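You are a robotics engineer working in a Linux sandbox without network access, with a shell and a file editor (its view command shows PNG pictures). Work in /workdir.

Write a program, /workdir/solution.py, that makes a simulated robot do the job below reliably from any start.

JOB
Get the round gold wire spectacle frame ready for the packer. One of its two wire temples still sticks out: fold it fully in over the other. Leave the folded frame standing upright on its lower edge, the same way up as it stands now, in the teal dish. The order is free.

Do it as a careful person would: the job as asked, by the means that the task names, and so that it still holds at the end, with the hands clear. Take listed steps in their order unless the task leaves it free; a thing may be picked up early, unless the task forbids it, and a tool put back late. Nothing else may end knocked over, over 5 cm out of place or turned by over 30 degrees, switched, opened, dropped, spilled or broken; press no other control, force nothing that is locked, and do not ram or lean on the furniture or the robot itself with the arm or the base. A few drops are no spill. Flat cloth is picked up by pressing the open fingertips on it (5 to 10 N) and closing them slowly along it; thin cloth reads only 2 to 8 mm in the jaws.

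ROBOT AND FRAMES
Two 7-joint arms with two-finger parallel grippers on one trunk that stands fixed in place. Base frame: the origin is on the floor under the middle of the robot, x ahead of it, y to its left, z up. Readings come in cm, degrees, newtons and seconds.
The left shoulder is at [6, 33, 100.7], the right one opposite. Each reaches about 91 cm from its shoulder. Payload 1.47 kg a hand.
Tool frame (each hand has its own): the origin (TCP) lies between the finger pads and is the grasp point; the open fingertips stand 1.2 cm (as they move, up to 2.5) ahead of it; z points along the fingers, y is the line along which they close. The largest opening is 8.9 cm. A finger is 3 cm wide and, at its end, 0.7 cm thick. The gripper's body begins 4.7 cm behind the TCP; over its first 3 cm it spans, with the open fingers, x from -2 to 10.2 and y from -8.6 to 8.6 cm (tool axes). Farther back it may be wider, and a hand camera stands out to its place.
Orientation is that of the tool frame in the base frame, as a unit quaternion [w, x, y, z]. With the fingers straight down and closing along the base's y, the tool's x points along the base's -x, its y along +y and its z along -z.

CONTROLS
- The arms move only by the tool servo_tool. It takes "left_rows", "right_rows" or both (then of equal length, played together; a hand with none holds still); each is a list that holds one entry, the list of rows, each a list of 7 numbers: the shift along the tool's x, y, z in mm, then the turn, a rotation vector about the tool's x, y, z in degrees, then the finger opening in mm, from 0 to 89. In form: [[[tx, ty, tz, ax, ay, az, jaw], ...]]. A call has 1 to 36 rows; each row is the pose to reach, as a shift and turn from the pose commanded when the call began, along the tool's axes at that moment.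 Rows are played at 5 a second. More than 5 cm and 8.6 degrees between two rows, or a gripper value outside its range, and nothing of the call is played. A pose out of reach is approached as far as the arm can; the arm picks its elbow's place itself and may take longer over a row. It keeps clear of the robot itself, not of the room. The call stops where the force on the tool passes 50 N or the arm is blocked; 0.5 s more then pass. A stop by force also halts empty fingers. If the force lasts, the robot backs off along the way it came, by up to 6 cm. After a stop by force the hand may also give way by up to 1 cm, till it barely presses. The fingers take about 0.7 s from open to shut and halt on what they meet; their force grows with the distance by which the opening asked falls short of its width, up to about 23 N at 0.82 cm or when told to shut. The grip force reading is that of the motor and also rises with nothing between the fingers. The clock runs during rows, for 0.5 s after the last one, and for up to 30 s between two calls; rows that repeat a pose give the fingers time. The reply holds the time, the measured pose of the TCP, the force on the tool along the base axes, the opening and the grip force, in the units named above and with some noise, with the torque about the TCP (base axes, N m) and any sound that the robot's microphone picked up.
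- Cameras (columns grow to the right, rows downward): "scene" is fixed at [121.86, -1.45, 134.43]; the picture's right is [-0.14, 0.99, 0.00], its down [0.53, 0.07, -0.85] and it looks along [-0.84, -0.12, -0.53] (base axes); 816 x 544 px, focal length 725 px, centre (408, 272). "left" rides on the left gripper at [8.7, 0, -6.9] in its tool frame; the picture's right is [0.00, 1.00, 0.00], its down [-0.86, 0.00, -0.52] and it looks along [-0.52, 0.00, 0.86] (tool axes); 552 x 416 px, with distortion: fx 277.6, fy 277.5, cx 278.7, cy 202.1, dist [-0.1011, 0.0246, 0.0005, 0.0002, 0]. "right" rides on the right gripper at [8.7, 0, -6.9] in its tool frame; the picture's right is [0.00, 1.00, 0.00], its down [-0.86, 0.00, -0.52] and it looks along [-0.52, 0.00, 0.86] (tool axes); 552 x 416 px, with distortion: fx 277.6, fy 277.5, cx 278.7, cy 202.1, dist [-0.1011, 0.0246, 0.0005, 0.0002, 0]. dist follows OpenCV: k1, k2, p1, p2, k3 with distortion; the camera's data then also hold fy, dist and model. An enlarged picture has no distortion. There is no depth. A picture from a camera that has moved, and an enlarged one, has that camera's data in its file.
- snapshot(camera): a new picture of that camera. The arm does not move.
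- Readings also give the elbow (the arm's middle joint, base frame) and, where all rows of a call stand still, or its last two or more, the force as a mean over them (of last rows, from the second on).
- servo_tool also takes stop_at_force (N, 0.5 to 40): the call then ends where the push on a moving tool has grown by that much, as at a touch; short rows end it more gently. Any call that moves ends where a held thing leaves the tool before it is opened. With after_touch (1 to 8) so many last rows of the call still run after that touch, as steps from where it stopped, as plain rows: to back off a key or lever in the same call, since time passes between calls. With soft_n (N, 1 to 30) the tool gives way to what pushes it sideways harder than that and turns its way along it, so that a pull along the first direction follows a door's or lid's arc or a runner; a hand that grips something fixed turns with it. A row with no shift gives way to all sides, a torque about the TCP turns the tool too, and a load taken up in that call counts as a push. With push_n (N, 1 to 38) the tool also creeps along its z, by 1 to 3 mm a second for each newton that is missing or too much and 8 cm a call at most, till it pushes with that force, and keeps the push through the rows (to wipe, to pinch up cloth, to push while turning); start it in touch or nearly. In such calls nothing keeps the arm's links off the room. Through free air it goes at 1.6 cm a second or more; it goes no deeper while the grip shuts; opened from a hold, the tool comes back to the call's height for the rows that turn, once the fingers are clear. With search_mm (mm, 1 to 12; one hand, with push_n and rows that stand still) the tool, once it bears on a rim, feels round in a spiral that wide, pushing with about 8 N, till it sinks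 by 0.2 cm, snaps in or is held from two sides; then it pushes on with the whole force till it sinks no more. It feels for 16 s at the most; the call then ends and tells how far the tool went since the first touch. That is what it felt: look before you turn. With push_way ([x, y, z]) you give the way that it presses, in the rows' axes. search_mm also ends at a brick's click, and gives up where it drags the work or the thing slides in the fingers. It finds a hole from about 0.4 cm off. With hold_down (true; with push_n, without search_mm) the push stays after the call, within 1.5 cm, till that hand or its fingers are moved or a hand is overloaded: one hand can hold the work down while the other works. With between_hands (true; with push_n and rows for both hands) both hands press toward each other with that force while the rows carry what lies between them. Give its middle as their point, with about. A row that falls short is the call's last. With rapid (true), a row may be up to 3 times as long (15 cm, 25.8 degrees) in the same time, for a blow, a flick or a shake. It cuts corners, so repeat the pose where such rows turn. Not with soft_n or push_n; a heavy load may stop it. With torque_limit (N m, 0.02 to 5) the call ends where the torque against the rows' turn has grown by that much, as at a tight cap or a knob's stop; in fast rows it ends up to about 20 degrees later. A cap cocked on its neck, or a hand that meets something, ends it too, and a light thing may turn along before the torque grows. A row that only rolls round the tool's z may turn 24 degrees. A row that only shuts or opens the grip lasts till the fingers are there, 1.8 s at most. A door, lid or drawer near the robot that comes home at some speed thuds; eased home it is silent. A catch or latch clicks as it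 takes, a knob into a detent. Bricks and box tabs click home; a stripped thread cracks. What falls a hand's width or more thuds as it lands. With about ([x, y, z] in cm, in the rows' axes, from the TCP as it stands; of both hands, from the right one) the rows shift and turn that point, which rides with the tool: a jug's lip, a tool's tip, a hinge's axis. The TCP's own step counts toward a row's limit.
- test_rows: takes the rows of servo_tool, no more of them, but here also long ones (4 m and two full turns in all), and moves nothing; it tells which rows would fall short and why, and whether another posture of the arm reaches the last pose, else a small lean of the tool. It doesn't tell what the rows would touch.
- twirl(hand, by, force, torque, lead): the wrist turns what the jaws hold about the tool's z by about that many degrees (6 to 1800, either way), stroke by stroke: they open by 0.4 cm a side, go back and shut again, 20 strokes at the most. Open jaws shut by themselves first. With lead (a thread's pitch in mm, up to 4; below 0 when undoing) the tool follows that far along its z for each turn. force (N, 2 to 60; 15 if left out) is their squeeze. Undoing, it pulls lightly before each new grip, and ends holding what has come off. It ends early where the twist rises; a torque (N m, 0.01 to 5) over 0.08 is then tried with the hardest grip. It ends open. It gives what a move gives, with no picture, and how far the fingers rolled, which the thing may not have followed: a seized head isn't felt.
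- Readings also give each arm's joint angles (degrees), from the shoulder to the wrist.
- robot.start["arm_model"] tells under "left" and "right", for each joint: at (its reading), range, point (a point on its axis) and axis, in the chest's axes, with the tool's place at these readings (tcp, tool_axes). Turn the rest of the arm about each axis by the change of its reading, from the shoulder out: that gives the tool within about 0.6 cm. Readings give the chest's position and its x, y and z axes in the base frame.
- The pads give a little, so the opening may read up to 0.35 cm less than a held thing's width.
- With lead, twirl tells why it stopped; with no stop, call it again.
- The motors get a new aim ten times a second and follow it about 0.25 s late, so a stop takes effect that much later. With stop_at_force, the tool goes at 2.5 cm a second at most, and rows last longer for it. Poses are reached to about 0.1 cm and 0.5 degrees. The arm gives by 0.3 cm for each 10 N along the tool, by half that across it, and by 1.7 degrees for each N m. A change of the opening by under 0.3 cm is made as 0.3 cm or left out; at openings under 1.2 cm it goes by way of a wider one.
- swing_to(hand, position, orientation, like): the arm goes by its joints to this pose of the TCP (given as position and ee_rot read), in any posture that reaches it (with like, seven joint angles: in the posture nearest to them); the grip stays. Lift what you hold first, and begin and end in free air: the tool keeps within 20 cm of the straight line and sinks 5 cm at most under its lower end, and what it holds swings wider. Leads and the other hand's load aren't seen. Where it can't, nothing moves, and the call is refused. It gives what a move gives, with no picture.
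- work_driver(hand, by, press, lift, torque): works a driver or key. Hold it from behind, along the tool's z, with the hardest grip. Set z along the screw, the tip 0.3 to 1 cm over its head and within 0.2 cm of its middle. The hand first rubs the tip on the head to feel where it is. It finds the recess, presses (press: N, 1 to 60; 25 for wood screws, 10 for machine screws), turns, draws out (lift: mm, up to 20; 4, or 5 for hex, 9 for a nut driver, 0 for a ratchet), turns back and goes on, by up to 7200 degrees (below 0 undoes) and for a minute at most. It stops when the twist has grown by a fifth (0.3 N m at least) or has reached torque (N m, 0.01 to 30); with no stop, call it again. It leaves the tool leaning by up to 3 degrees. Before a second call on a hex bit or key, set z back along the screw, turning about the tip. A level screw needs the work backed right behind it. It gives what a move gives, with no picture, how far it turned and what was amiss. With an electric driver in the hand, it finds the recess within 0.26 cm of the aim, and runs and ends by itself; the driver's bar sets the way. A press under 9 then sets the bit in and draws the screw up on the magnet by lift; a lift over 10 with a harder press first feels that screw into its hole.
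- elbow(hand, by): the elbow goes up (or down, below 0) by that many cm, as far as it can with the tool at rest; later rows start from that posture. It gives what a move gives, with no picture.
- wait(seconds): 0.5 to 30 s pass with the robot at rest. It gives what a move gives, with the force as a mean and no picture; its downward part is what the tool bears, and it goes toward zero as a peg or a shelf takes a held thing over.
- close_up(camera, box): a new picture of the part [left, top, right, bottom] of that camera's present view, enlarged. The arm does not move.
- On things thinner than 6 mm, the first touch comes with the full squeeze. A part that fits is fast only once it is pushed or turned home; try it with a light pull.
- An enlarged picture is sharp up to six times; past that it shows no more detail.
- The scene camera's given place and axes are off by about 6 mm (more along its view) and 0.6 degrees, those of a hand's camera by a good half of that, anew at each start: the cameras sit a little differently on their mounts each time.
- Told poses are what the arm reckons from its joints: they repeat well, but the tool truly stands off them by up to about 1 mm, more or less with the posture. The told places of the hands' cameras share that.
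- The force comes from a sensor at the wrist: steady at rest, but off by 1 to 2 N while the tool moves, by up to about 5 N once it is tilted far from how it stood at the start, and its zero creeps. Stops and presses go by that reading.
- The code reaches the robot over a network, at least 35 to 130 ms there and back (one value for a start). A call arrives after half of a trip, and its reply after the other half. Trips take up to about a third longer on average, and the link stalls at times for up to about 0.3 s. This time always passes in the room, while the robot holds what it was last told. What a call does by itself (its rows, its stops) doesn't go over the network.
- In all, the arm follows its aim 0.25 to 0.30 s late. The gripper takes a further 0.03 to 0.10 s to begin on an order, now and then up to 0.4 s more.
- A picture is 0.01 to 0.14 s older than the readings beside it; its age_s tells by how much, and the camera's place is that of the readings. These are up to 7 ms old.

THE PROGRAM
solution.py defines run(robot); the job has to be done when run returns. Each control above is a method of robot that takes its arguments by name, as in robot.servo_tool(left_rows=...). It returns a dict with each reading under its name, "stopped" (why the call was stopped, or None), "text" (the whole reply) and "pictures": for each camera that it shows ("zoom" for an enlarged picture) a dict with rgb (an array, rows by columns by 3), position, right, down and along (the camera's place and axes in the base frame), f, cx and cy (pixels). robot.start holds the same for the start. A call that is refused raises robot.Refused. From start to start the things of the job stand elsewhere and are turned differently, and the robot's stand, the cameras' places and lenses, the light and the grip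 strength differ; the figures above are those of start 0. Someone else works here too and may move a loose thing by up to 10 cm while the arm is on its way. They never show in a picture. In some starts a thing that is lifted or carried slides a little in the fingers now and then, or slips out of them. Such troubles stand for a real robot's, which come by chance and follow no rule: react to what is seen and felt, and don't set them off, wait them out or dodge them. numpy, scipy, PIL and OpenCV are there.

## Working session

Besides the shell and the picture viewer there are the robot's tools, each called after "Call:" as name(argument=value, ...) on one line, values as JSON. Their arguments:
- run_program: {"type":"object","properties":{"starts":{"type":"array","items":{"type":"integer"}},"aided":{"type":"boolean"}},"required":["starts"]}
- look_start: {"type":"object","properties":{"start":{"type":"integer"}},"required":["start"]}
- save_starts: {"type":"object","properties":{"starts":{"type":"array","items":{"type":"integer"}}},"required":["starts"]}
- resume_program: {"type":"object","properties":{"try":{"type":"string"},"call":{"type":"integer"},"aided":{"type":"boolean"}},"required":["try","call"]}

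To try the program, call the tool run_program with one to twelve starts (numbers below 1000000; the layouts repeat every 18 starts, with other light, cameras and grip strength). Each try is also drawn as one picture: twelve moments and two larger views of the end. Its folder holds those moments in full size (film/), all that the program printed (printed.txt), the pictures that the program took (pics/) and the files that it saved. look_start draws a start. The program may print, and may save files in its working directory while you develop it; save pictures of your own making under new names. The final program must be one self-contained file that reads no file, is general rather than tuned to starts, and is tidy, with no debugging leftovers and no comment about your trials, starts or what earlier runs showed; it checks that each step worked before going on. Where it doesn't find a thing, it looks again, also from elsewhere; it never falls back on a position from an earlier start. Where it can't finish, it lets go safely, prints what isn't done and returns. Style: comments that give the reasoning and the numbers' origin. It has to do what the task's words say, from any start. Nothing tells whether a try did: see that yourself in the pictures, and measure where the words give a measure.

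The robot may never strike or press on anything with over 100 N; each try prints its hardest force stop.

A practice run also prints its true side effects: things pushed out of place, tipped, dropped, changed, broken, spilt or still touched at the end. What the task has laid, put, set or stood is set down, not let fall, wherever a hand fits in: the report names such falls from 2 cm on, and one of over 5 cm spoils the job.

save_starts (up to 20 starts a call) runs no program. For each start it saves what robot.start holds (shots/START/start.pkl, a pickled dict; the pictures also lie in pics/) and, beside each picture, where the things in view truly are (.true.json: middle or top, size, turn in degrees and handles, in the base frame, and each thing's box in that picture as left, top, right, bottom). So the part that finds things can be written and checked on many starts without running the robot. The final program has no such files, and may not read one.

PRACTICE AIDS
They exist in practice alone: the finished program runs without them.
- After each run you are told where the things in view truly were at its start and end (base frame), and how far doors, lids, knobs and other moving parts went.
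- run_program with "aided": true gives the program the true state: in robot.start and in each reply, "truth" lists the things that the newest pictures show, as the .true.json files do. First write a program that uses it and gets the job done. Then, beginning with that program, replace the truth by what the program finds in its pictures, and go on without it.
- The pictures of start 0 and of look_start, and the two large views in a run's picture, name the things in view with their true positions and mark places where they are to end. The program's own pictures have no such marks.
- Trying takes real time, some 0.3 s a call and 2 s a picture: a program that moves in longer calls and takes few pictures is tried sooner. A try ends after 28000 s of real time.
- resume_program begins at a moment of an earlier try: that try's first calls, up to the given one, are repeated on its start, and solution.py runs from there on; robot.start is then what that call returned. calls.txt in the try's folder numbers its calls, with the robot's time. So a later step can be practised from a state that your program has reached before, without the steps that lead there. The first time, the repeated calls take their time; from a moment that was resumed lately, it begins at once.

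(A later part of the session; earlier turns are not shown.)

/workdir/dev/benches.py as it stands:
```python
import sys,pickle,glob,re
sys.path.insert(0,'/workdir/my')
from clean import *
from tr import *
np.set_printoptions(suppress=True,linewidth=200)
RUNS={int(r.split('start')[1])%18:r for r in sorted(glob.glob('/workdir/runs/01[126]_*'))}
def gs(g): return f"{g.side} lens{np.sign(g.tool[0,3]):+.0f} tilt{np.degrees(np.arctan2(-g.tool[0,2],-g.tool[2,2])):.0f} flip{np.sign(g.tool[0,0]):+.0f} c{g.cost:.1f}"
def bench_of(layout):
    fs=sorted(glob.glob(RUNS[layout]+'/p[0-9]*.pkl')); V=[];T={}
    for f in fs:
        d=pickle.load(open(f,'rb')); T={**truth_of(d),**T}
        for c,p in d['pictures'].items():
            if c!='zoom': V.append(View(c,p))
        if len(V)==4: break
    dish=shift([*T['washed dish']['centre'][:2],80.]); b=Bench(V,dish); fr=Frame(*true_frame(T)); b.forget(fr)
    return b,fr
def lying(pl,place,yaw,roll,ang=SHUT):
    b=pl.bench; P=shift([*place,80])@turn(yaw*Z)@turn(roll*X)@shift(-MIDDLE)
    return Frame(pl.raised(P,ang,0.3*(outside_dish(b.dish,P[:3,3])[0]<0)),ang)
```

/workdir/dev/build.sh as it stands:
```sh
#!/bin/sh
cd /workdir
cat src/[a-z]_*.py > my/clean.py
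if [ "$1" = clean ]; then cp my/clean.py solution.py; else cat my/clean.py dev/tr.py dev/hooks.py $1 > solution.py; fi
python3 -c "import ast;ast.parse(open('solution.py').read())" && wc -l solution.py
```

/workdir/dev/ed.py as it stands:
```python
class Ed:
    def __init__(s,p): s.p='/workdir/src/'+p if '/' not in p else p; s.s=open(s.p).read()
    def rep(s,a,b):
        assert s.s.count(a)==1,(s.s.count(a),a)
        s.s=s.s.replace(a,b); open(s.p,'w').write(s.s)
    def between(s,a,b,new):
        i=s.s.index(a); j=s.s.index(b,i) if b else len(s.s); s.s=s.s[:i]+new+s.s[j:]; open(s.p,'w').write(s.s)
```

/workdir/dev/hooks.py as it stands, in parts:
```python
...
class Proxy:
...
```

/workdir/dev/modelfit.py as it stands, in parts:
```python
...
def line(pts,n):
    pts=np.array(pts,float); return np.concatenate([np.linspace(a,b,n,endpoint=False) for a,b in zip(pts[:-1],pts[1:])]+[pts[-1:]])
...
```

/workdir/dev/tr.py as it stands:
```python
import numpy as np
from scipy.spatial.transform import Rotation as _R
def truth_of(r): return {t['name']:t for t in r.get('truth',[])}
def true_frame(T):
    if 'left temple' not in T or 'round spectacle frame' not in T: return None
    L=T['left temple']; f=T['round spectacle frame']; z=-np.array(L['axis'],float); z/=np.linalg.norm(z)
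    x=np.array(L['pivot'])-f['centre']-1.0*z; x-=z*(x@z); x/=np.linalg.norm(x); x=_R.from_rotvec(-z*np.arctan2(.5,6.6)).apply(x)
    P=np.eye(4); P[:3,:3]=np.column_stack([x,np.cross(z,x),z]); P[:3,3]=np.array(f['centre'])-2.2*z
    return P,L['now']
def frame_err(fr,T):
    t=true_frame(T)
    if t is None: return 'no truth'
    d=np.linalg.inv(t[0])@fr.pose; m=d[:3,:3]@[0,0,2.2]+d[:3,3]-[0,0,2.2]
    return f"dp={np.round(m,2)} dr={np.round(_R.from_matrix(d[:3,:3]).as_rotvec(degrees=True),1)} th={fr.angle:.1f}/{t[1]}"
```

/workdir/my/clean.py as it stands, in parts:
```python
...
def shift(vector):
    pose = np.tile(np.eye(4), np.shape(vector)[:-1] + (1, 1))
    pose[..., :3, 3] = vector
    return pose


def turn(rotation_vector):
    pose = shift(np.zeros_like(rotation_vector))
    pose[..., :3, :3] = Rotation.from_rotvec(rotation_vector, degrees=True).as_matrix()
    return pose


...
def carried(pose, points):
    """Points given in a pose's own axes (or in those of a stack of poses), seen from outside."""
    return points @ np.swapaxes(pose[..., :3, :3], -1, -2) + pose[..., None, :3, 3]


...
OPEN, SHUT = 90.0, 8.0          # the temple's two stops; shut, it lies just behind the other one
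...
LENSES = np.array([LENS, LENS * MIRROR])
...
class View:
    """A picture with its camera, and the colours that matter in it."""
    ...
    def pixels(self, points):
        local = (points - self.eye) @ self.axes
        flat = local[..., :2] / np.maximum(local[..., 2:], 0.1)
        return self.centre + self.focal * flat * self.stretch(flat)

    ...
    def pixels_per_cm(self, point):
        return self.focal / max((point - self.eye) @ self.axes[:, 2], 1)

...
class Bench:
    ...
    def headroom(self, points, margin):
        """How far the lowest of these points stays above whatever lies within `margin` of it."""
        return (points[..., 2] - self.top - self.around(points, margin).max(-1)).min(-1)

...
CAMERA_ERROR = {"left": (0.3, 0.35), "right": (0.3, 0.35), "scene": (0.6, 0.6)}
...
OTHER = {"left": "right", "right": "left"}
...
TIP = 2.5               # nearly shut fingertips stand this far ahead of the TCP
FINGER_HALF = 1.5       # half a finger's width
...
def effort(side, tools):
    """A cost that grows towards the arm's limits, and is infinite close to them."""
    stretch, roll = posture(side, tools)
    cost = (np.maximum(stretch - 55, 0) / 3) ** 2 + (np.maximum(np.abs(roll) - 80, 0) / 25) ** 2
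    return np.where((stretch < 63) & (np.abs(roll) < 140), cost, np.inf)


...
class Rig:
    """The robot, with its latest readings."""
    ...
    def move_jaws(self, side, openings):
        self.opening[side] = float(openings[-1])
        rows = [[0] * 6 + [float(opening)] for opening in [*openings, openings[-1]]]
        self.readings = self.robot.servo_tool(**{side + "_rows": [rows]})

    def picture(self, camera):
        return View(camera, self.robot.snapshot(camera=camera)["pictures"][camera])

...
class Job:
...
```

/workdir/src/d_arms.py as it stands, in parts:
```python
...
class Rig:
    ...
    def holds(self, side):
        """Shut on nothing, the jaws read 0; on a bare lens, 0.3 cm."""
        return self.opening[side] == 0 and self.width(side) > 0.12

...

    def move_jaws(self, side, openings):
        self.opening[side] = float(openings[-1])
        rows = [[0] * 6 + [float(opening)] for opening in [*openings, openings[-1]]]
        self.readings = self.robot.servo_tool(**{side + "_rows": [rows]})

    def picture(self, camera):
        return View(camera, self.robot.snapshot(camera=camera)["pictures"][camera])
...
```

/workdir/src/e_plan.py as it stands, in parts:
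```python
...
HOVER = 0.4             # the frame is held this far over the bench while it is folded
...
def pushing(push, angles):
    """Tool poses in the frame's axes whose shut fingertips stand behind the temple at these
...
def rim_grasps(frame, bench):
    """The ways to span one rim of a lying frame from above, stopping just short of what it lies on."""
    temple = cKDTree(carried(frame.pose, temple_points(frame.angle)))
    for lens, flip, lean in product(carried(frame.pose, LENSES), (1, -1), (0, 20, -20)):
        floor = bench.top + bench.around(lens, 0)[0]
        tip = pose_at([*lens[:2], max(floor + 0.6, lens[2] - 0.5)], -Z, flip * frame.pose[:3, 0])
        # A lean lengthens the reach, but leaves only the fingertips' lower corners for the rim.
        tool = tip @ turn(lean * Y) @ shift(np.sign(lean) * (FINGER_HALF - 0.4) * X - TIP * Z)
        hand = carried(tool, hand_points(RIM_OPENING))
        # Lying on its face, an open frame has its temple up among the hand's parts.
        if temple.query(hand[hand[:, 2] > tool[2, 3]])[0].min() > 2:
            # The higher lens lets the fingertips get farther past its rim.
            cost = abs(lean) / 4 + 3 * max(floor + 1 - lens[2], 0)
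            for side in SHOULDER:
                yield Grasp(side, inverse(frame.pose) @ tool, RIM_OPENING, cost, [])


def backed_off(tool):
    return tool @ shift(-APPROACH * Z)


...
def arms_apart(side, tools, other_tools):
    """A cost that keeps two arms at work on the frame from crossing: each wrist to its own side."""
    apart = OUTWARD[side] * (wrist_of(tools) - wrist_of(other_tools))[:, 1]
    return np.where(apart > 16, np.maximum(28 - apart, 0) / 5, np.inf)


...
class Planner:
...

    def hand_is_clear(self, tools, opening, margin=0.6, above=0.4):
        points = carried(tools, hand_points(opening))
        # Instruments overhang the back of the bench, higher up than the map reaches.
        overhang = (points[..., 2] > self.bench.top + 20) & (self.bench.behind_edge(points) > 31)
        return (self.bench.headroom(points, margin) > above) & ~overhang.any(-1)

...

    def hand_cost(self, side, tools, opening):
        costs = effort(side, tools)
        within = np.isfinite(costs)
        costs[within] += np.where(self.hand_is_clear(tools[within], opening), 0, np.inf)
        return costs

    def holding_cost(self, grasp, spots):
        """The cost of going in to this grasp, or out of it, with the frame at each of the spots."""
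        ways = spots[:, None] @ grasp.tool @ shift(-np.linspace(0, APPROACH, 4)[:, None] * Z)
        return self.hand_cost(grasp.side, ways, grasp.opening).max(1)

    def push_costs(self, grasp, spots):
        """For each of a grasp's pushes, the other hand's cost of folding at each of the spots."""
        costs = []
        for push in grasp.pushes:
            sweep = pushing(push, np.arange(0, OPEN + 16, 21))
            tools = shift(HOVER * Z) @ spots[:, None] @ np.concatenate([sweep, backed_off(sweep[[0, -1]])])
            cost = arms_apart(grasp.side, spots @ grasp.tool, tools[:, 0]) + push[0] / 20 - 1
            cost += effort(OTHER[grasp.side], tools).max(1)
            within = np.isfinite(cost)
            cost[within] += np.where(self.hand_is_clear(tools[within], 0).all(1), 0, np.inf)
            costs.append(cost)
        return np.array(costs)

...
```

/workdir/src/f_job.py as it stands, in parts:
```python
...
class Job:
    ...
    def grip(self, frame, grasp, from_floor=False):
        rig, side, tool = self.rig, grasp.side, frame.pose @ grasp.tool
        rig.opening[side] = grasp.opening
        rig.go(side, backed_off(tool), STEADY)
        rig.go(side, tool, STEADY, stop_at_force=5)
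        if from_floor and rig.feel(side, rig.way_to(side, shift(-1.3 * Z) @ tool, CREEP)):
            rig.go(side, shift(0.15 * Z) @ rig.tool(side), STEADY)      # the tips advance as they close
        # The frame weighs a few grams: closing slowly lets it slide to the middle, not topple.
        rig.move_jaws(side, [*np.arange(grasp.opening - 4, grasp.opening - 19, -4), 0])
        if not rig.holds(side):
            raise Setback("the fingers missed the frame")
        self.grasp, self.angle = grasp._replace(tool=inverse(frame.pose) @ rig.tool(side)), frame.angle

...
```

View /workdir/my/t7.png

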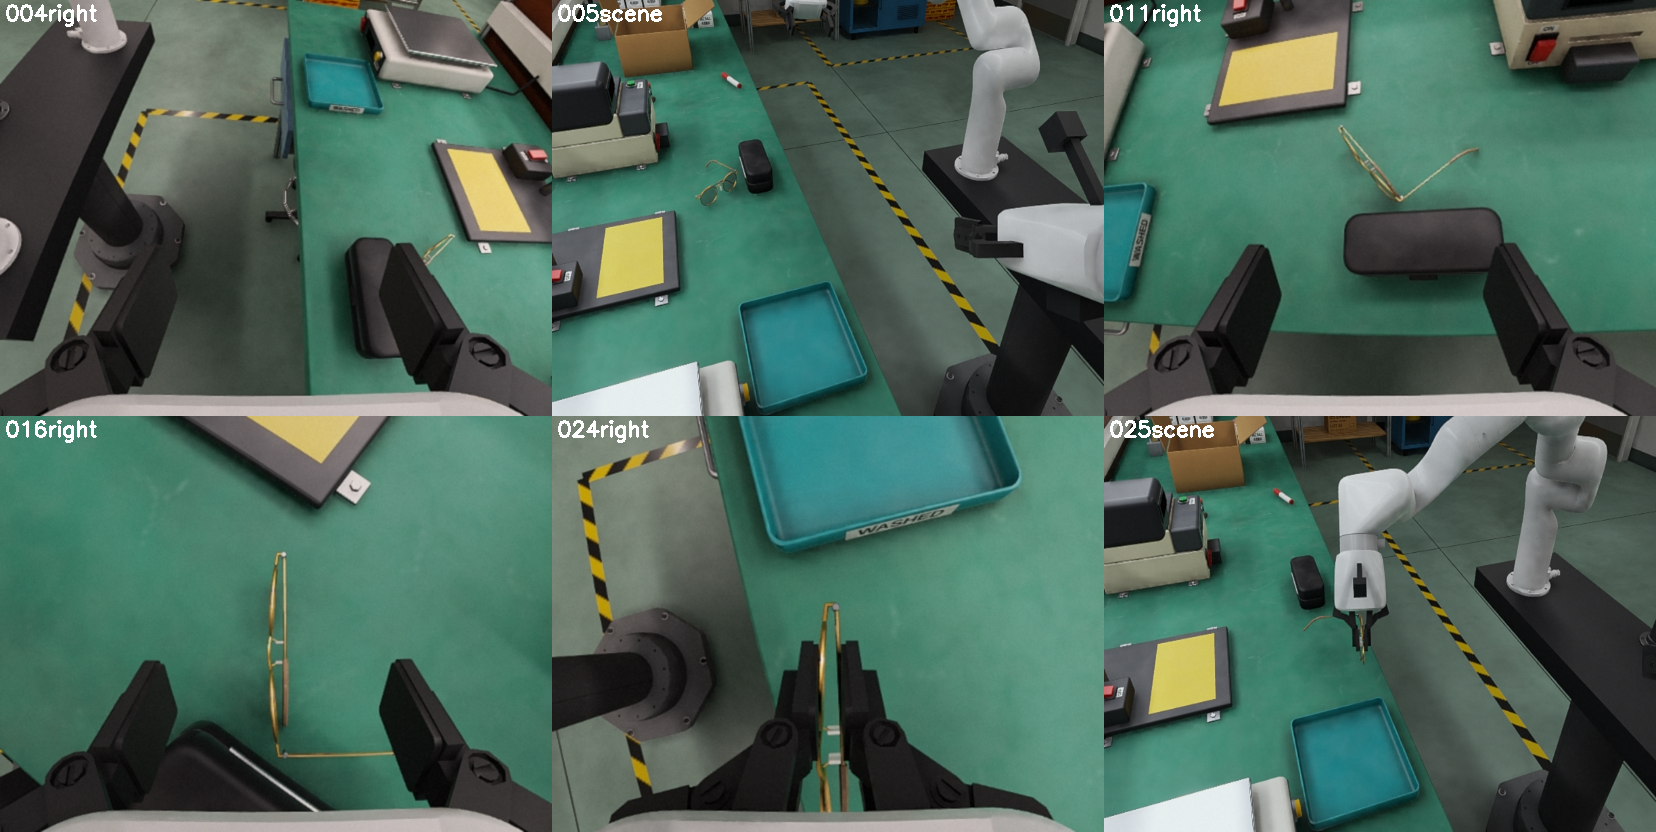

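View /workdir/runs/020_start351/film/02_28s.png

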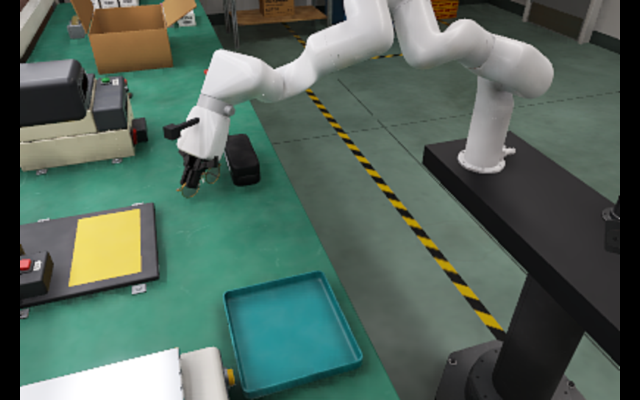

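```bash
cd /workdir/dev; python3 - <<'EOF'
from benches import *
ims=[]
for f in sorted(glob.glob('/workdir/runs/020_start351/p[0-9]*.pkl')):
    for c,p in pickle.load(open(f,'rb'))['pictures'].items():
        if c=='scene':
            v=View(c,p); u,w=v.pixels(np.array([71,-40,82.])).astype(int)
            im=cv2.resize(p['rgb'][w-80:w+80,u-70:u+70,::-1],None,fx=2,fy=2); cv2.putText(im,f[-7:-4],(5,20),0,.7,(255,255,255),2); cv2.line(im,(0,215),(280,215),(0,0,255));cv2.line(im,(125,0),(125,320),(0,0,255)); ims.append(im)
ims+= [ims[0]*0]*(10-len(ims))
cv2.imwrite('/workdir/my/t7.png',np.vstack([np.hstack(ims[:5]),np.hstack(ims[5:10])]))
EOF
grep -E " r n|CHOOSE" ../runs/020_start351/log.txt | cut -c1-135 | sed -n 15,40p
```

```text
[  59.5 #42]   r n=18 [50.93, -13.9, 103.04] w=8.87 F=0 q=-24 -32 54 148 37 6 5   
[  59.5 #45] CHOOSE left lens-1 tilt-35 flip+1 open30 c4.2 [(37, 1)] folds=True taker=None stops=1 to [64.7 -9.4 80. ] yaw -103
[  66.7 #46]   r n=18 [40.45, -52.18, 111.02] w=8.87 F=0 q=66 -43 -93 94 16 105 -112   
[  88.8 #60]   r n=35 [62.46, -28.61, 92.86] w=8.87 F=0 q=-3 27 -1 88 22 75 62   
[  90.8 #61]   r n=7 [66.44, -24.49, 89.62] w=8.87 F=1 q=-4 27 1 99 45 56 74   
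[  93.0 #68]   r n=2 [66.44, -24.51, 89.64] w=0.0 F=1 q=-4 27 1 99 45 56 74   
[  94.0 #69]   r n=2 [67.45, -24.17, 89.84] w=0.0 F=1 q=-4 30 1 93 42 60 74   
[  97.5 #70]   r n=7 [68.07, -20.18, 84.21] w=0.0 F=1 q=0 36 3 93 44 52 73   
[ 102.5 #71]   r n=22 [68.45, -12.7, 84.02] w=0.0 F=1 q=6 38 4 91 44 48 79   
[ 105.7 #72]   r n=21 [67.08, -11.59, 83.98] w=0.0 F=1 q=7 36 5 95 45 46 79  STOP stopped in row 13 (rthe force on the tool changed by 
[ 106.7 #73]   r n=2 [67.8, -11.64, 84.02] w=0.0 F=1 q=7 37 5 93 45 46 79   
[ 108.7 #74]   r n=7 [67.11, -15.78, 89.64] w=0.0 F=1 q=4 30 3 95 43 53 80   
[ 110.3 #75]   r n=2 [67.11, -15.78, 89.64] w=8.87 F=1 q=4 30 3 95 43 53 80   
[ 118.5 #82]   r n=35 [43.69, -47.42, 108.4] w=8.87 F=1 q=35 -36 -65 122 18 73 -100   
[ 120.2 #83]   r n=6 [40.37, -51.98, 111.11] w=8.87 F=1 q=64 -46 -90 95 13 104 -110   
[ 120.2 #87] CHOOSE left lens-1 tilt-35 flip+1 open30 c4.2 [(37, 1)] folds=False taker=None stops=4 to [72.2 12.4 84.2] yaw -73
[ 140.8 #103]   r n=5 [53.27, -46.0, 111.16] w=8.87 F=1 q=91 -49 -98 84 13 94 -102   
```

View /workdir/my/t7.png

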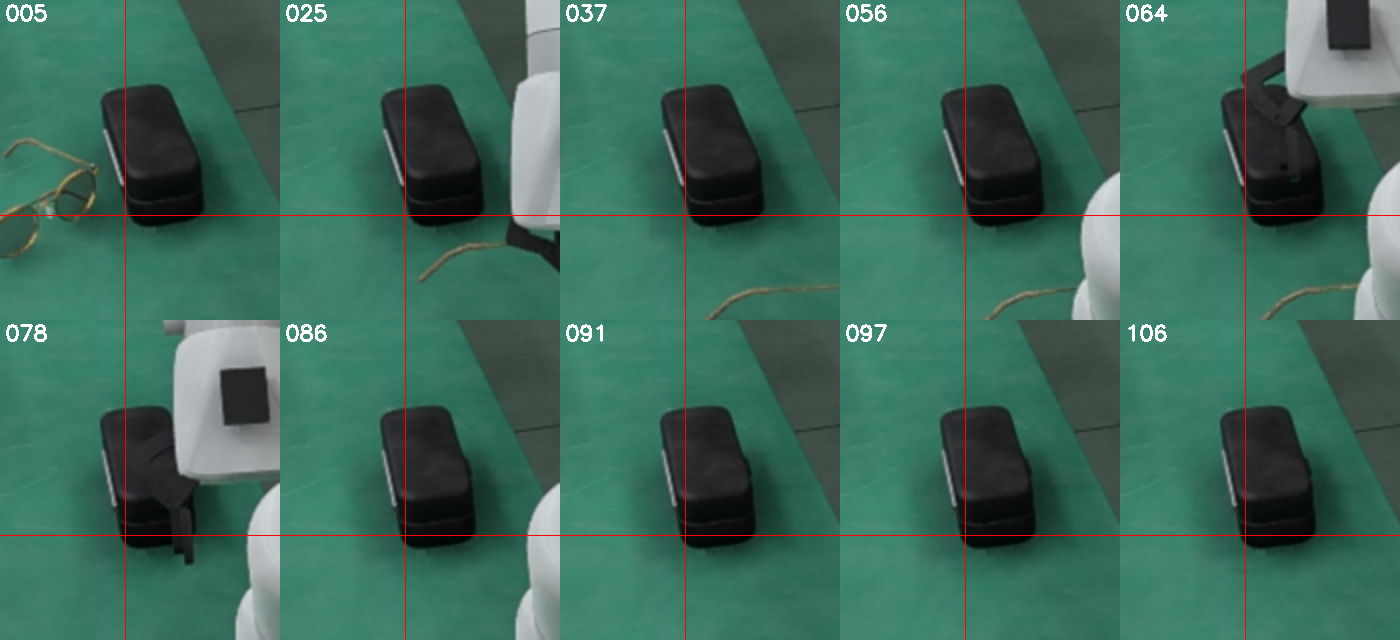

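```bash
cd /workdir && dev/edit <<'EOF'
from ed import Ed
e=Ed('e_plan.py')
e.between('''    def hand_cost(self, side, tools, opening):''','''    def holding_cost(''','''    def hand_cost(self, side, ways, opening, so_far=0):
        """The cost of each of several ways for a hand, added to its cost so far. A way that is only
        just clear costs extra, since neither the map nor the frame's place is exact."""
        costs = so_far + effort(side, ways).max(1)
        for margin, price in ((0.6, np.inf), (1.7, 3)):
            within = np.isfinite(costs)
            costs[within] += np.where(self.hand_is_clear(ways[within], opening, margin).all(1), 0, price)
        return costs

''')
e.rep('''        return self.hand_cost(grasp.side, ways, grasp.opening).max(1)''','''        return self.hand_cost(grasp.side, ways, grasp.opening)''')
e.rep('''            sweep = pushing(push, np.arange(0, OPEN + 16, 21))
            tools = shift(HOVER * Z) @ spots[:, None] @ np.concatenate([sweep, backed_off(sweep[[0, -1]])])
            cost = arms_apart(grasp.side, spots @ grasp.tool, tools[:, 0]) + push[0] / 20 - 1
            cost += effort(OTHER[grasp.side], tools).max(1)
            within = np.isfinite(cost)
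            cost[within] += np.where(self.hand_is_clear(tools[within], 0).all(1), 0, np.inf)
            costs.append(cost)
''','''            sweep = pushing(push, np.arange(0, OPEN + 16, 15))
            ways = shift(HOVER * Z) @ spots[:, None] @ np.concatenate([sweep, backed_off(sweep[[0, -1]])])
            cost = arms_apart(grasp.side, spots @ grasp.tool, ways[:, 0]) + push[0] / 20 - 1
            costs.append(self.hand_cost(OTHER[grasp.side], ways, 0, cost))
''')
e.rep('''    def hand_is_clear(self, tools, opening, margin=0.6, above=0.4):''','''    def hand_is_clear(self, tools, opening, margin=0.6):''')
e.rep('''(self.bench.headroom(points, margin) > above)''','''(self.bench.headroom(points, margin) > 0.4)''')
e.rep('''    for lens, flip, lean in product(carried(frame.pose, LENSES), (1, -1), (0, 20, -20)):''','''    # A lean lengthens the reach, but leaves only the fingertips' lower corners for the rim: the
    # hand moves aside till their slanting ends pass it 0.15 cm above those corners.
    leans = ((0, 0), (10, 0.65), (-10, -0.65), (20, 1.1), (-20, -1.1))
    for lens, flip, (lean, aside) in product(carried(frame.pose, LENSES), (1, -1), leans):''')
e.rep('''        # A lean lengthens the reach, but leaves only the fingertips' lower corners for the rim.
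        tool = tip @ turn(lean * Y) @ shift(np.sign(lean) * (FINGER_HALF - 0.4) * X - TIP * Z)''','''        tool = tip @ turn(lean * Y) @ shift(aside * X - TIP * Z)''')
e.rep('''cost = abs(lean) / 4 + 3''','''cost = (lean / 7) ** 2 + 3''')
EOF
cat > dev/peek.py <<'EOF'

def run(robot):
    rig=Rig(Proxy(robot)); _S['job']=Job(robot)
    place=np.array([69.3,-11.9,85.])
    def look(tag):
        ims=[]
        for c in CAMERA_ERROR:
            v=rig.picture(c); m,h=v.pixels(place),9*v.pixels_per_cm(place)
            lo,hi=np.maximum(m-h,0),np.minimum(m+h,v.size)
            ims.append(cv2.resize(robot.close_up(camera=c,box=[int(e) for e in(*lo,*hi)])['pictures']['zoom']['rgb'][...,::-1],(500,400)))
        return np.hstack(ims)
    a=look(0); rig.opening={'left':0,'right':0}
    rig.move_jaws('left',[47,47]); b=look(1)
    rig.move_jaws('left',[51,54,58])
    cv2.imwrite('peek.png',np.vstack([a,b]))
EOF
dev/build.sh dev/peek.py; sed -n 217,221p runs/019_start55/calls.txt
```

```text
1387 solution.py
217 308.2 s servo_tool
218 311.9 s servo_tool
219 314.0 s servo_tool
220 314.7 s servo_tool
221 316.8 s servo_tool
```

Call:
resume_program(try="019_start55", call=219, aided=true)

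```text
start 55: the program ran to its end; ended at 318 s after 14 calls; force stops 0; side effects: round spectacle frame was let fall 5 cm into its place; picture: runs/021_start55/film.png
truly, at the start (base frame, cm): left temple middle [62.3, -11.6, 82.3], turned to 90.0 degrees (shut 8.0, open 90.0); round spectacle frame middle [71.8, -6.1, 82.2], turned 157.0 degrees; washed dish middle [73.0, 12.0, 81.1], turned 0.0 degrees; glasses case lid middle [71.0, -40.0, 84.8], turned to -0.0 degrees (shut 0.0, open 100.0); right temple middle [70.0, -5.8, 82.4], turned to 0.0 degrees (shut 0.0, open 90.0); glasses case middle [71.0, -40.0, 81.4], turned -90.0 degrees
truly, at the end (base frame, cm): left temple middle [68.8, -8.4, 82.4], turned to 9.3 degrees (shut 8.0, open 90.0); round spectacle frame middle [69.4, -10.8, 82.2], turned -28.0 degrees; washed dish middle [73.0, 12.0, 81.1], turned 0.0 degrees; right temple middle [71.2, -11.1, 82.4], turned to 0.3 degrees (shut 0.0, open 90.0); glasses case middle [71.0, -40.0, 81.4], turned -90.0 degrees; parts scale tare button middle [83.3, 20.5, 84.5], slid to -0.0 (shut 0.0, open 0.4)
truly, parts that move: left temple turns from 8 (shut) to 90 (open) degrees: 90 at the start, 8 to 90 on the way, 9.3 at the end; glasses case lid turns from 0 (shut) to 100 (open) degrees: -0 at the start, -0 to -0 on the way, -0 at the end; right temple turns from 0 (shut) to 90 (open) degrees: 0 at the start, 0 to 0.5 on the way, 0.3 at the end; parts scale tare button slides from 0 (shut) to 4 (open) mm: -0 at the start, -0 to -0 on the way, -0 at the end; parts scale power switch turns from 0 (shut) to 20 (open) degrees: -0 at the start, -0 to -0 on the way, -0 at the end; packing bench left drawer slides from 0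 (shut) to 340 (open) mm: 0 at the start, 0 to 0 on the way, 0 at the end; parts scale pan slides from -1 (shut) to 12 (open) mm: -0 at the start, -0 to -0 on the way, -0 at the end; bar code reader power switch turns from 0 (shut) to 20 (open) degrees: -0 at the start, -0 to -0 on the way, -0 at the end
```

```bash
cd /workdir; ls runs/021_start55 | head -30; cut -c1-220 runs/021_start55/log.txt
```

```text
calls.txt
film
film.png
log.txt
p001.pkl
p002.pkl
p003.pkl
p005.pkl
p006.pkl
p007.pkl
peek.png
pics
printed.txt
solution.py
[ 315.9 #4]   l n=3 [65.01, -9.79, 91.57] w=4.72 F=0 q=-135 -45 151 78 77 61 -30 fr=[ 69.4 -10.8  80. ] yaw=-27 tilt=1 th=9.3  
[ 318.2 #8]   l n=4 [65.01, -9.79, 91.57] w=5.8 F=1 q=-135 -45 151 78 77 61 -30 fr=[ 69.4 -10.8  80. ] yaw=-27 tilt=1 th=9.3  
```

View /workdir/runs/021_start55/peek.png

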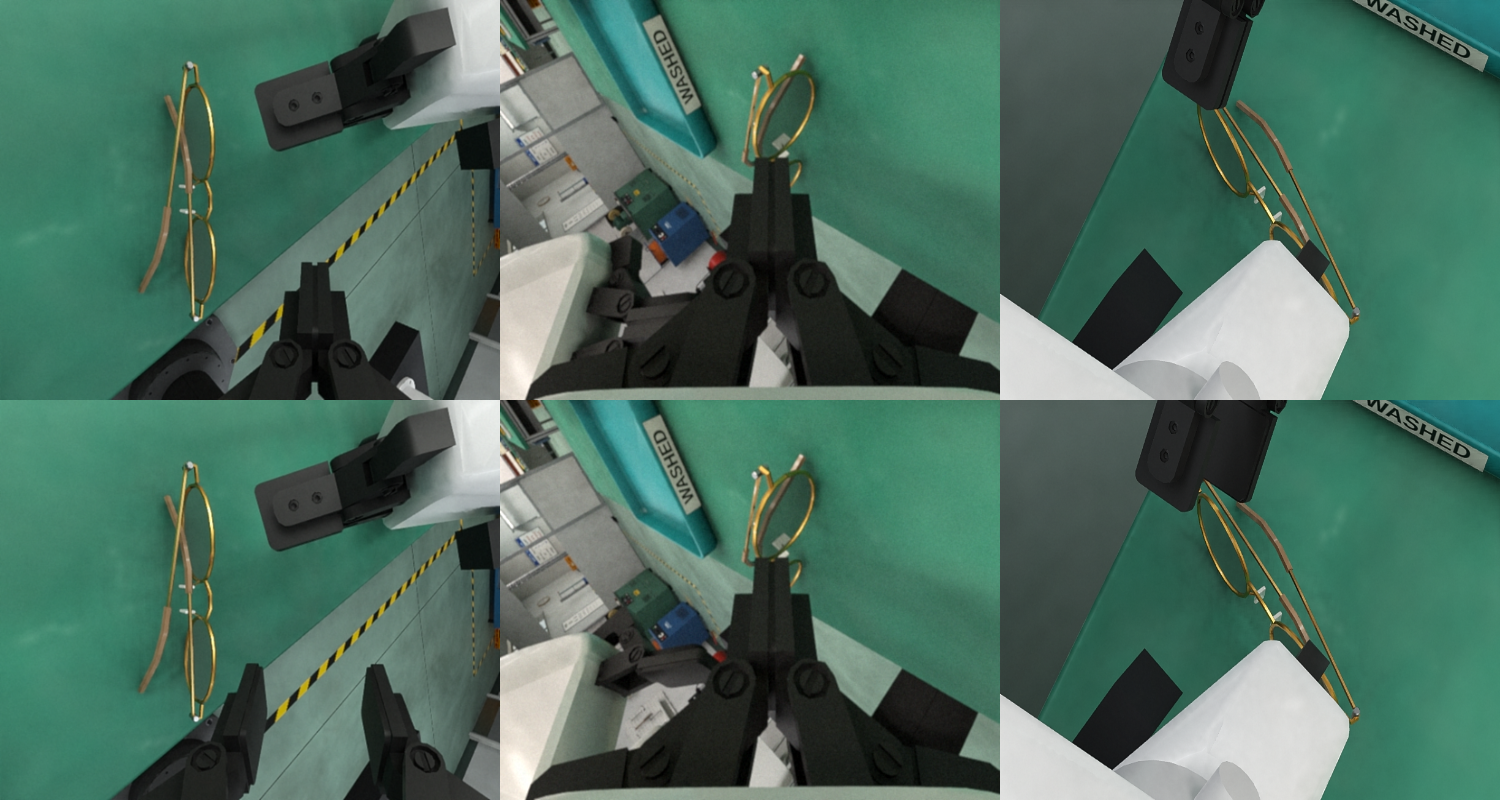

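```bash
cd /workdir; grep -l "held thing" runs/*/log.txt; dev/edit <<'EOF'
from ed import Ed
e=Ed('d_arms.py')
e.rep('''    def move_jaws(self, side, openings):
''','''    def move_jaws(self, side, openings):
        """Returns why the move was stopped, or None."""
''')
e.rep('''        self.readings = self.robot.servo_tool(**{side + "_rows": [rows]})
''','''        self.readings = self.robot.servo_tool(**{side + "_rows": [rows]})
        return self.readings["stopped"]
''')
e=Ed('f_job.py')
e.rep('''        rig.move_jaws(side, [*np.arange(grasp.opening - 4, grasp.opening - 19, -4), 0])
        if not rig.holds(side):
''','''        stopped = rig.move_jaws(side, [*np.arange(grasp.opening - 4, grasp.opening - 19, -4), 0])
        if stopped or not rig.holds(side):
''')
EOF
dev/build.sh
```

```text
runs/019_start55/log.txt
1374 solution.py
```

Call:
resume_program(try="017_start55", call=126, aided=true)

```text
start 55: the program ran to its end; ended at 344 s after 116 calls; force stops 0; side effects: none; picture: runs/022_start55/film.png
truly, at the start (base frame, cm): left temple middle [62.3, -11.6, 82.3], turned to 90.0 degrees (shut 8.0, open 90.0); round spectacle frame middle [71.8, -6.1, 82.2], turned 157.0 degrees; washed dish middle [73.0, 12.0, 81.1], turned 0.0 degrees; glasses case lid middle [71.0, -40.0, 84.8], turned to -0.0 degrees (shut 0.0, open 100.0); right temple middle [70.0, -5.8, 82.4], turned to 0.0 degrees (shut 0.0, open 90.0); glasses case middle [71.0, -40.0, 81.4], turned -90.0 degrees
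truly, at the end (base frame, cm): left temple middle [70.9, 12.5, 82.8], turned to 8.0 degrees (shut 8.0, open 90.0); round spectacle frame middle [73.2, 11.9, 82.6], turned 31.0 degrees; washed dish middle [73.0, 12.0, 81.1], turned 0.0 degrees; glasses case lid middle [71.0, -40.0, 84.8], turned to -0.0 degrees (shut 0.0, open 100.0); glasses case middle [71.0, -40.0, 81.4], turned -90.0 degrees; right temple middle [74.5, 13.2, 82.8], turned to 0.0 degrees (shut 0.0, open 90.0); parts scale tare button middle [83.3, 20.5, 84.5], slid to -0.0 (shut 0.0, open 0.4); parts scale power switch middle [83.2, 40.0, 83.5], turned to -0.0 degrees (shut 0.0, open 20.0)
truly, parts that move: left temple turns from 8 (shut) to 90 (open) degrees: 90 at the start, 8 to 90 on the way, 8 at the end; glasses case lid turns from 0 (shut) to 100 (open) degrees: -0 at the start, -0 to -0 on the way, -0 at the end; right temple turns from 0 (shut) to 90 (open) degrees: 0 at the start, 0 to 0 on the way, 0 at the end; parts scale tare button slides from 0 (shut) to 4 (open) mm: -0 at the start, -0 to -0 on the way, -0 at the end; parts scale power switch turns from 0 (shut) to 20 (open) degrees: -0 at the start, -0 to -0 on the way, -0 at the end; packing bench left drawer slides from 0 (shut) to 340 (open) mm: 0 at the start, 0 to 0 on the way, 0 at the end; parts scale pan slides from -1 (shut) to 12 (open) mm: -0 at the start, -0 to -0 on the way, -0 at the end
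Done: the folded frame stands upright in the dish.
```

```bash
cd /workdir; ls; ls src dev; wc -l src/*.py; cat dev/build.sh; cat src/a_geometry.py src/b_frame.py
```

```text
dev
my
pics
runs
shots
solution.py
src
start0
dev:
benches.py
build.sh
cal0.pkl
dishmoves.py
drop.py
ed.py
edit
env.py
exp1.py
exp2.py
exp3.py
exp4.py
feat.py
gather.py
hooks.py
lib0.py
lib1.py
modelfit.py
mont.py
peek.py
t1.py
t10.py
t11.py
t1b.py
t2.py
t3.py
t4.py
t5.py
t6.py
t7.py
t8.py
t9.py
tr.py
tri.py

src:
a_geometry.py
b_frame.py
c_vision.py
d_arms.py
e_plan.py
f_job.py
   94 src/a_geometry.py
   41 src/b_frame.py
  371 src/c_vision.py
  187 src/d_arms.py
  277 src/e_plan.py
  336 src/f_job.py
 1306 total
#!/bin/sh
cd /workdir
cat src/[a-z]_*.py > my/clean.py
if [ "$1" = clean ]; then cp my/clean.py solution.py; else cat my/clean.py dev/tr.py dev/hooks.py $1 > solution.py; fi
python3 -c "import ast;ast.parse(open('solution.py').read())" && wc -l solution.py
"""Fold the open temple of a wire spectacle frame and stand the frame upright in the teal dish.

One hand pinches the lens on the folded side and holds the frame just clear of the bench while the
other sweeps the open temple in with its shut fingers. The first hand then carries the frame low
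into the dish and sets it down by touch. Every round starts with a fresh look at the bench and does
whatever is still missing, so the same loop checks the result and recovers from a slip or from a
thing that was moved.

Lengths are in cm and angles in degrees; jaw openings are in mm, as the robot takes them. A pose is
a 4 x 4 matrix in the base frame; most helpers also take stacks of them.
"""
from collections import namedtuple
from contextlib import suppress
from itertools import islice, product

import cv2
import numpy as np
from scipy import linalg, ndimage, optimize
from scipy.spatial import cKDTree
from scipy.spatial.transform import Rotation


class Setback(Exception):
    """A step did not work out: let go, look again and plan anew."""


# ---------------------------------------------------------------------------------------- geometry

X, Y, Z = np.eye(3)
inverse = np.linalg.inv


def unit(vector):
    return np.asarray(vector, float) / np.linalg.norm(vector, axis=-1, keepdims=True)


def wrap(angle):
    return (angle + 180) % 360 - 180


def shift(vector):
    pose = np.tile(np.eye(4), np.shape(vector)[:-1] + (1, 1))
    pose[..., :3, 3] = vector
    return pose


def turn(rotation_vector):
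    pose = shift(np.zeros_like(rotation_vector))
    pose[..., :3, :3] = Rotation.from_rotvec(rotation_vector, degrees=True).as_matrix()
    return pose


def turn_of(pose):
    return Rotation.from_matrix(pose[..., :3, :3]).as_rotvec(degrees=True)


def pose_at(place, z, x_towards):
    """The pose at a place with this z axis, its x axis as near to x_towards as can be."""
    z = unit(z)
    y = unit(np.cross(z, x_towards))
    pose = shift(place)
    pose[:3, :3] = np.column_stack([np.cross(y, z), y, z])
    return pose


def moved_to(pose, place):
    return shift(place - pose[:3, 3]) @ pose


def carried(pose, points):
    """Points given in a pose's own axes (or in those of a stack of poses), seen from outside."""
    return points @ np.swapaxes(pose[..., :3, :3], -1, -2) + pose[..., None, :3, 3]


def tilt_of(pose):
    return np.degrees(np.arccos(np.clip(pose[2, 2], -1, 1)))


def heading_of(pose):
    return np.degrees(np.arctan2(pose[..., 1, 0], pose[..., 0, 0]))


def is_near(pose, other):
    miss = inverse(pose) @ other
    return np.linalg.norm(miss[:3, 3]) < 0.6 and np.linalg.norm(turn_of(miss)) < 3


def polyline(corners, spacing):
    corners = np.array(corners, float)
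    legs = [np.linspace(a, b, max(1, round(np.linalg.norm(b - a) / spacing)), endpoint=False)
            for a, b in zip(corners, corners[1:])]
    return np.concatenate(legs + [corners[-1:]])


# ------------------------------------------------------------------------------- the frame's shape
# Measured on enlarged pictures. The origin lies between the feet of the two rims, x runs towards
# the hinge of the open temple, y backwards and z up. The temple's angle is 0 along the front.

OPEN, SHUT = 90.0, 8.0          # the temple's two stops; shut, it lies just behind the other one
HINGE = np.array([6.62, 0.5, 3.2])
LENS = np.array([3.45, -0.33, 2.21])
MIDDLE = np.array([0, 0, 2.2])
MIRROR = np.array([-1, 1, 1])
LENSES = np.array([LENS, LENS * MIRROR])
WIRE_RADIUS = 0.14
SPACING = 0.2                   # between the points that stand for the wire


def rim_curve():
    angle = np.linspace(0, 2 * np.pi, 72, endpoint=False)
    out = 2.44 * np.cos(angle) * (1 + 0.059 * np.sin(angle) + 0.038 * np.sin(angle) ** 2)
    up = 2.07 * np.sin(angle) * (1 + 0.038 * np.cos(angle) ** 2)
    return LENS + np.column_stack([out, 0.077 * out + 0.013 * out ** 2, up])


HALF_FRONT = [rim_curve(),
              polyline([[1.01, -0.42, 3.02], [0.5, -0.56, 3.39], [0, -0.56, 3.39]], SPACING),
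              polyline([[5.88, -0.1, 3.17], [6.64, 0.02, 3.2], HINGE], SPACING)]
TEMPLE = polyline([[0, 0, 0], [-8.26, 0, 0], [-9.88, 0, -0.75], [-12.17, 0, -2.82]], SPACING)
RIGID_CURVES = HALF_FRONT + [curve * MIRROR for curve in HALF_FRONT + [HINGE + TEMPLE]]
RIGID = np.concatenate(RIGID_CURVES)
RIGID_TANGENTS = np.concatenate([np.gradient(curve, axis=0) for curve in RIGID_CURVES])

Frame = namedtuple("Frame", "pose angle")


def temple_points(angle):
    return HINGE + carried(turn(-angle * Z), TEMPLE)


def wire_points(angle):
    """The whole frame in its own axes: the rigid part first, then the temple that moves."""
    return np.concatenate([RIGID, temple_points(angle)])
```

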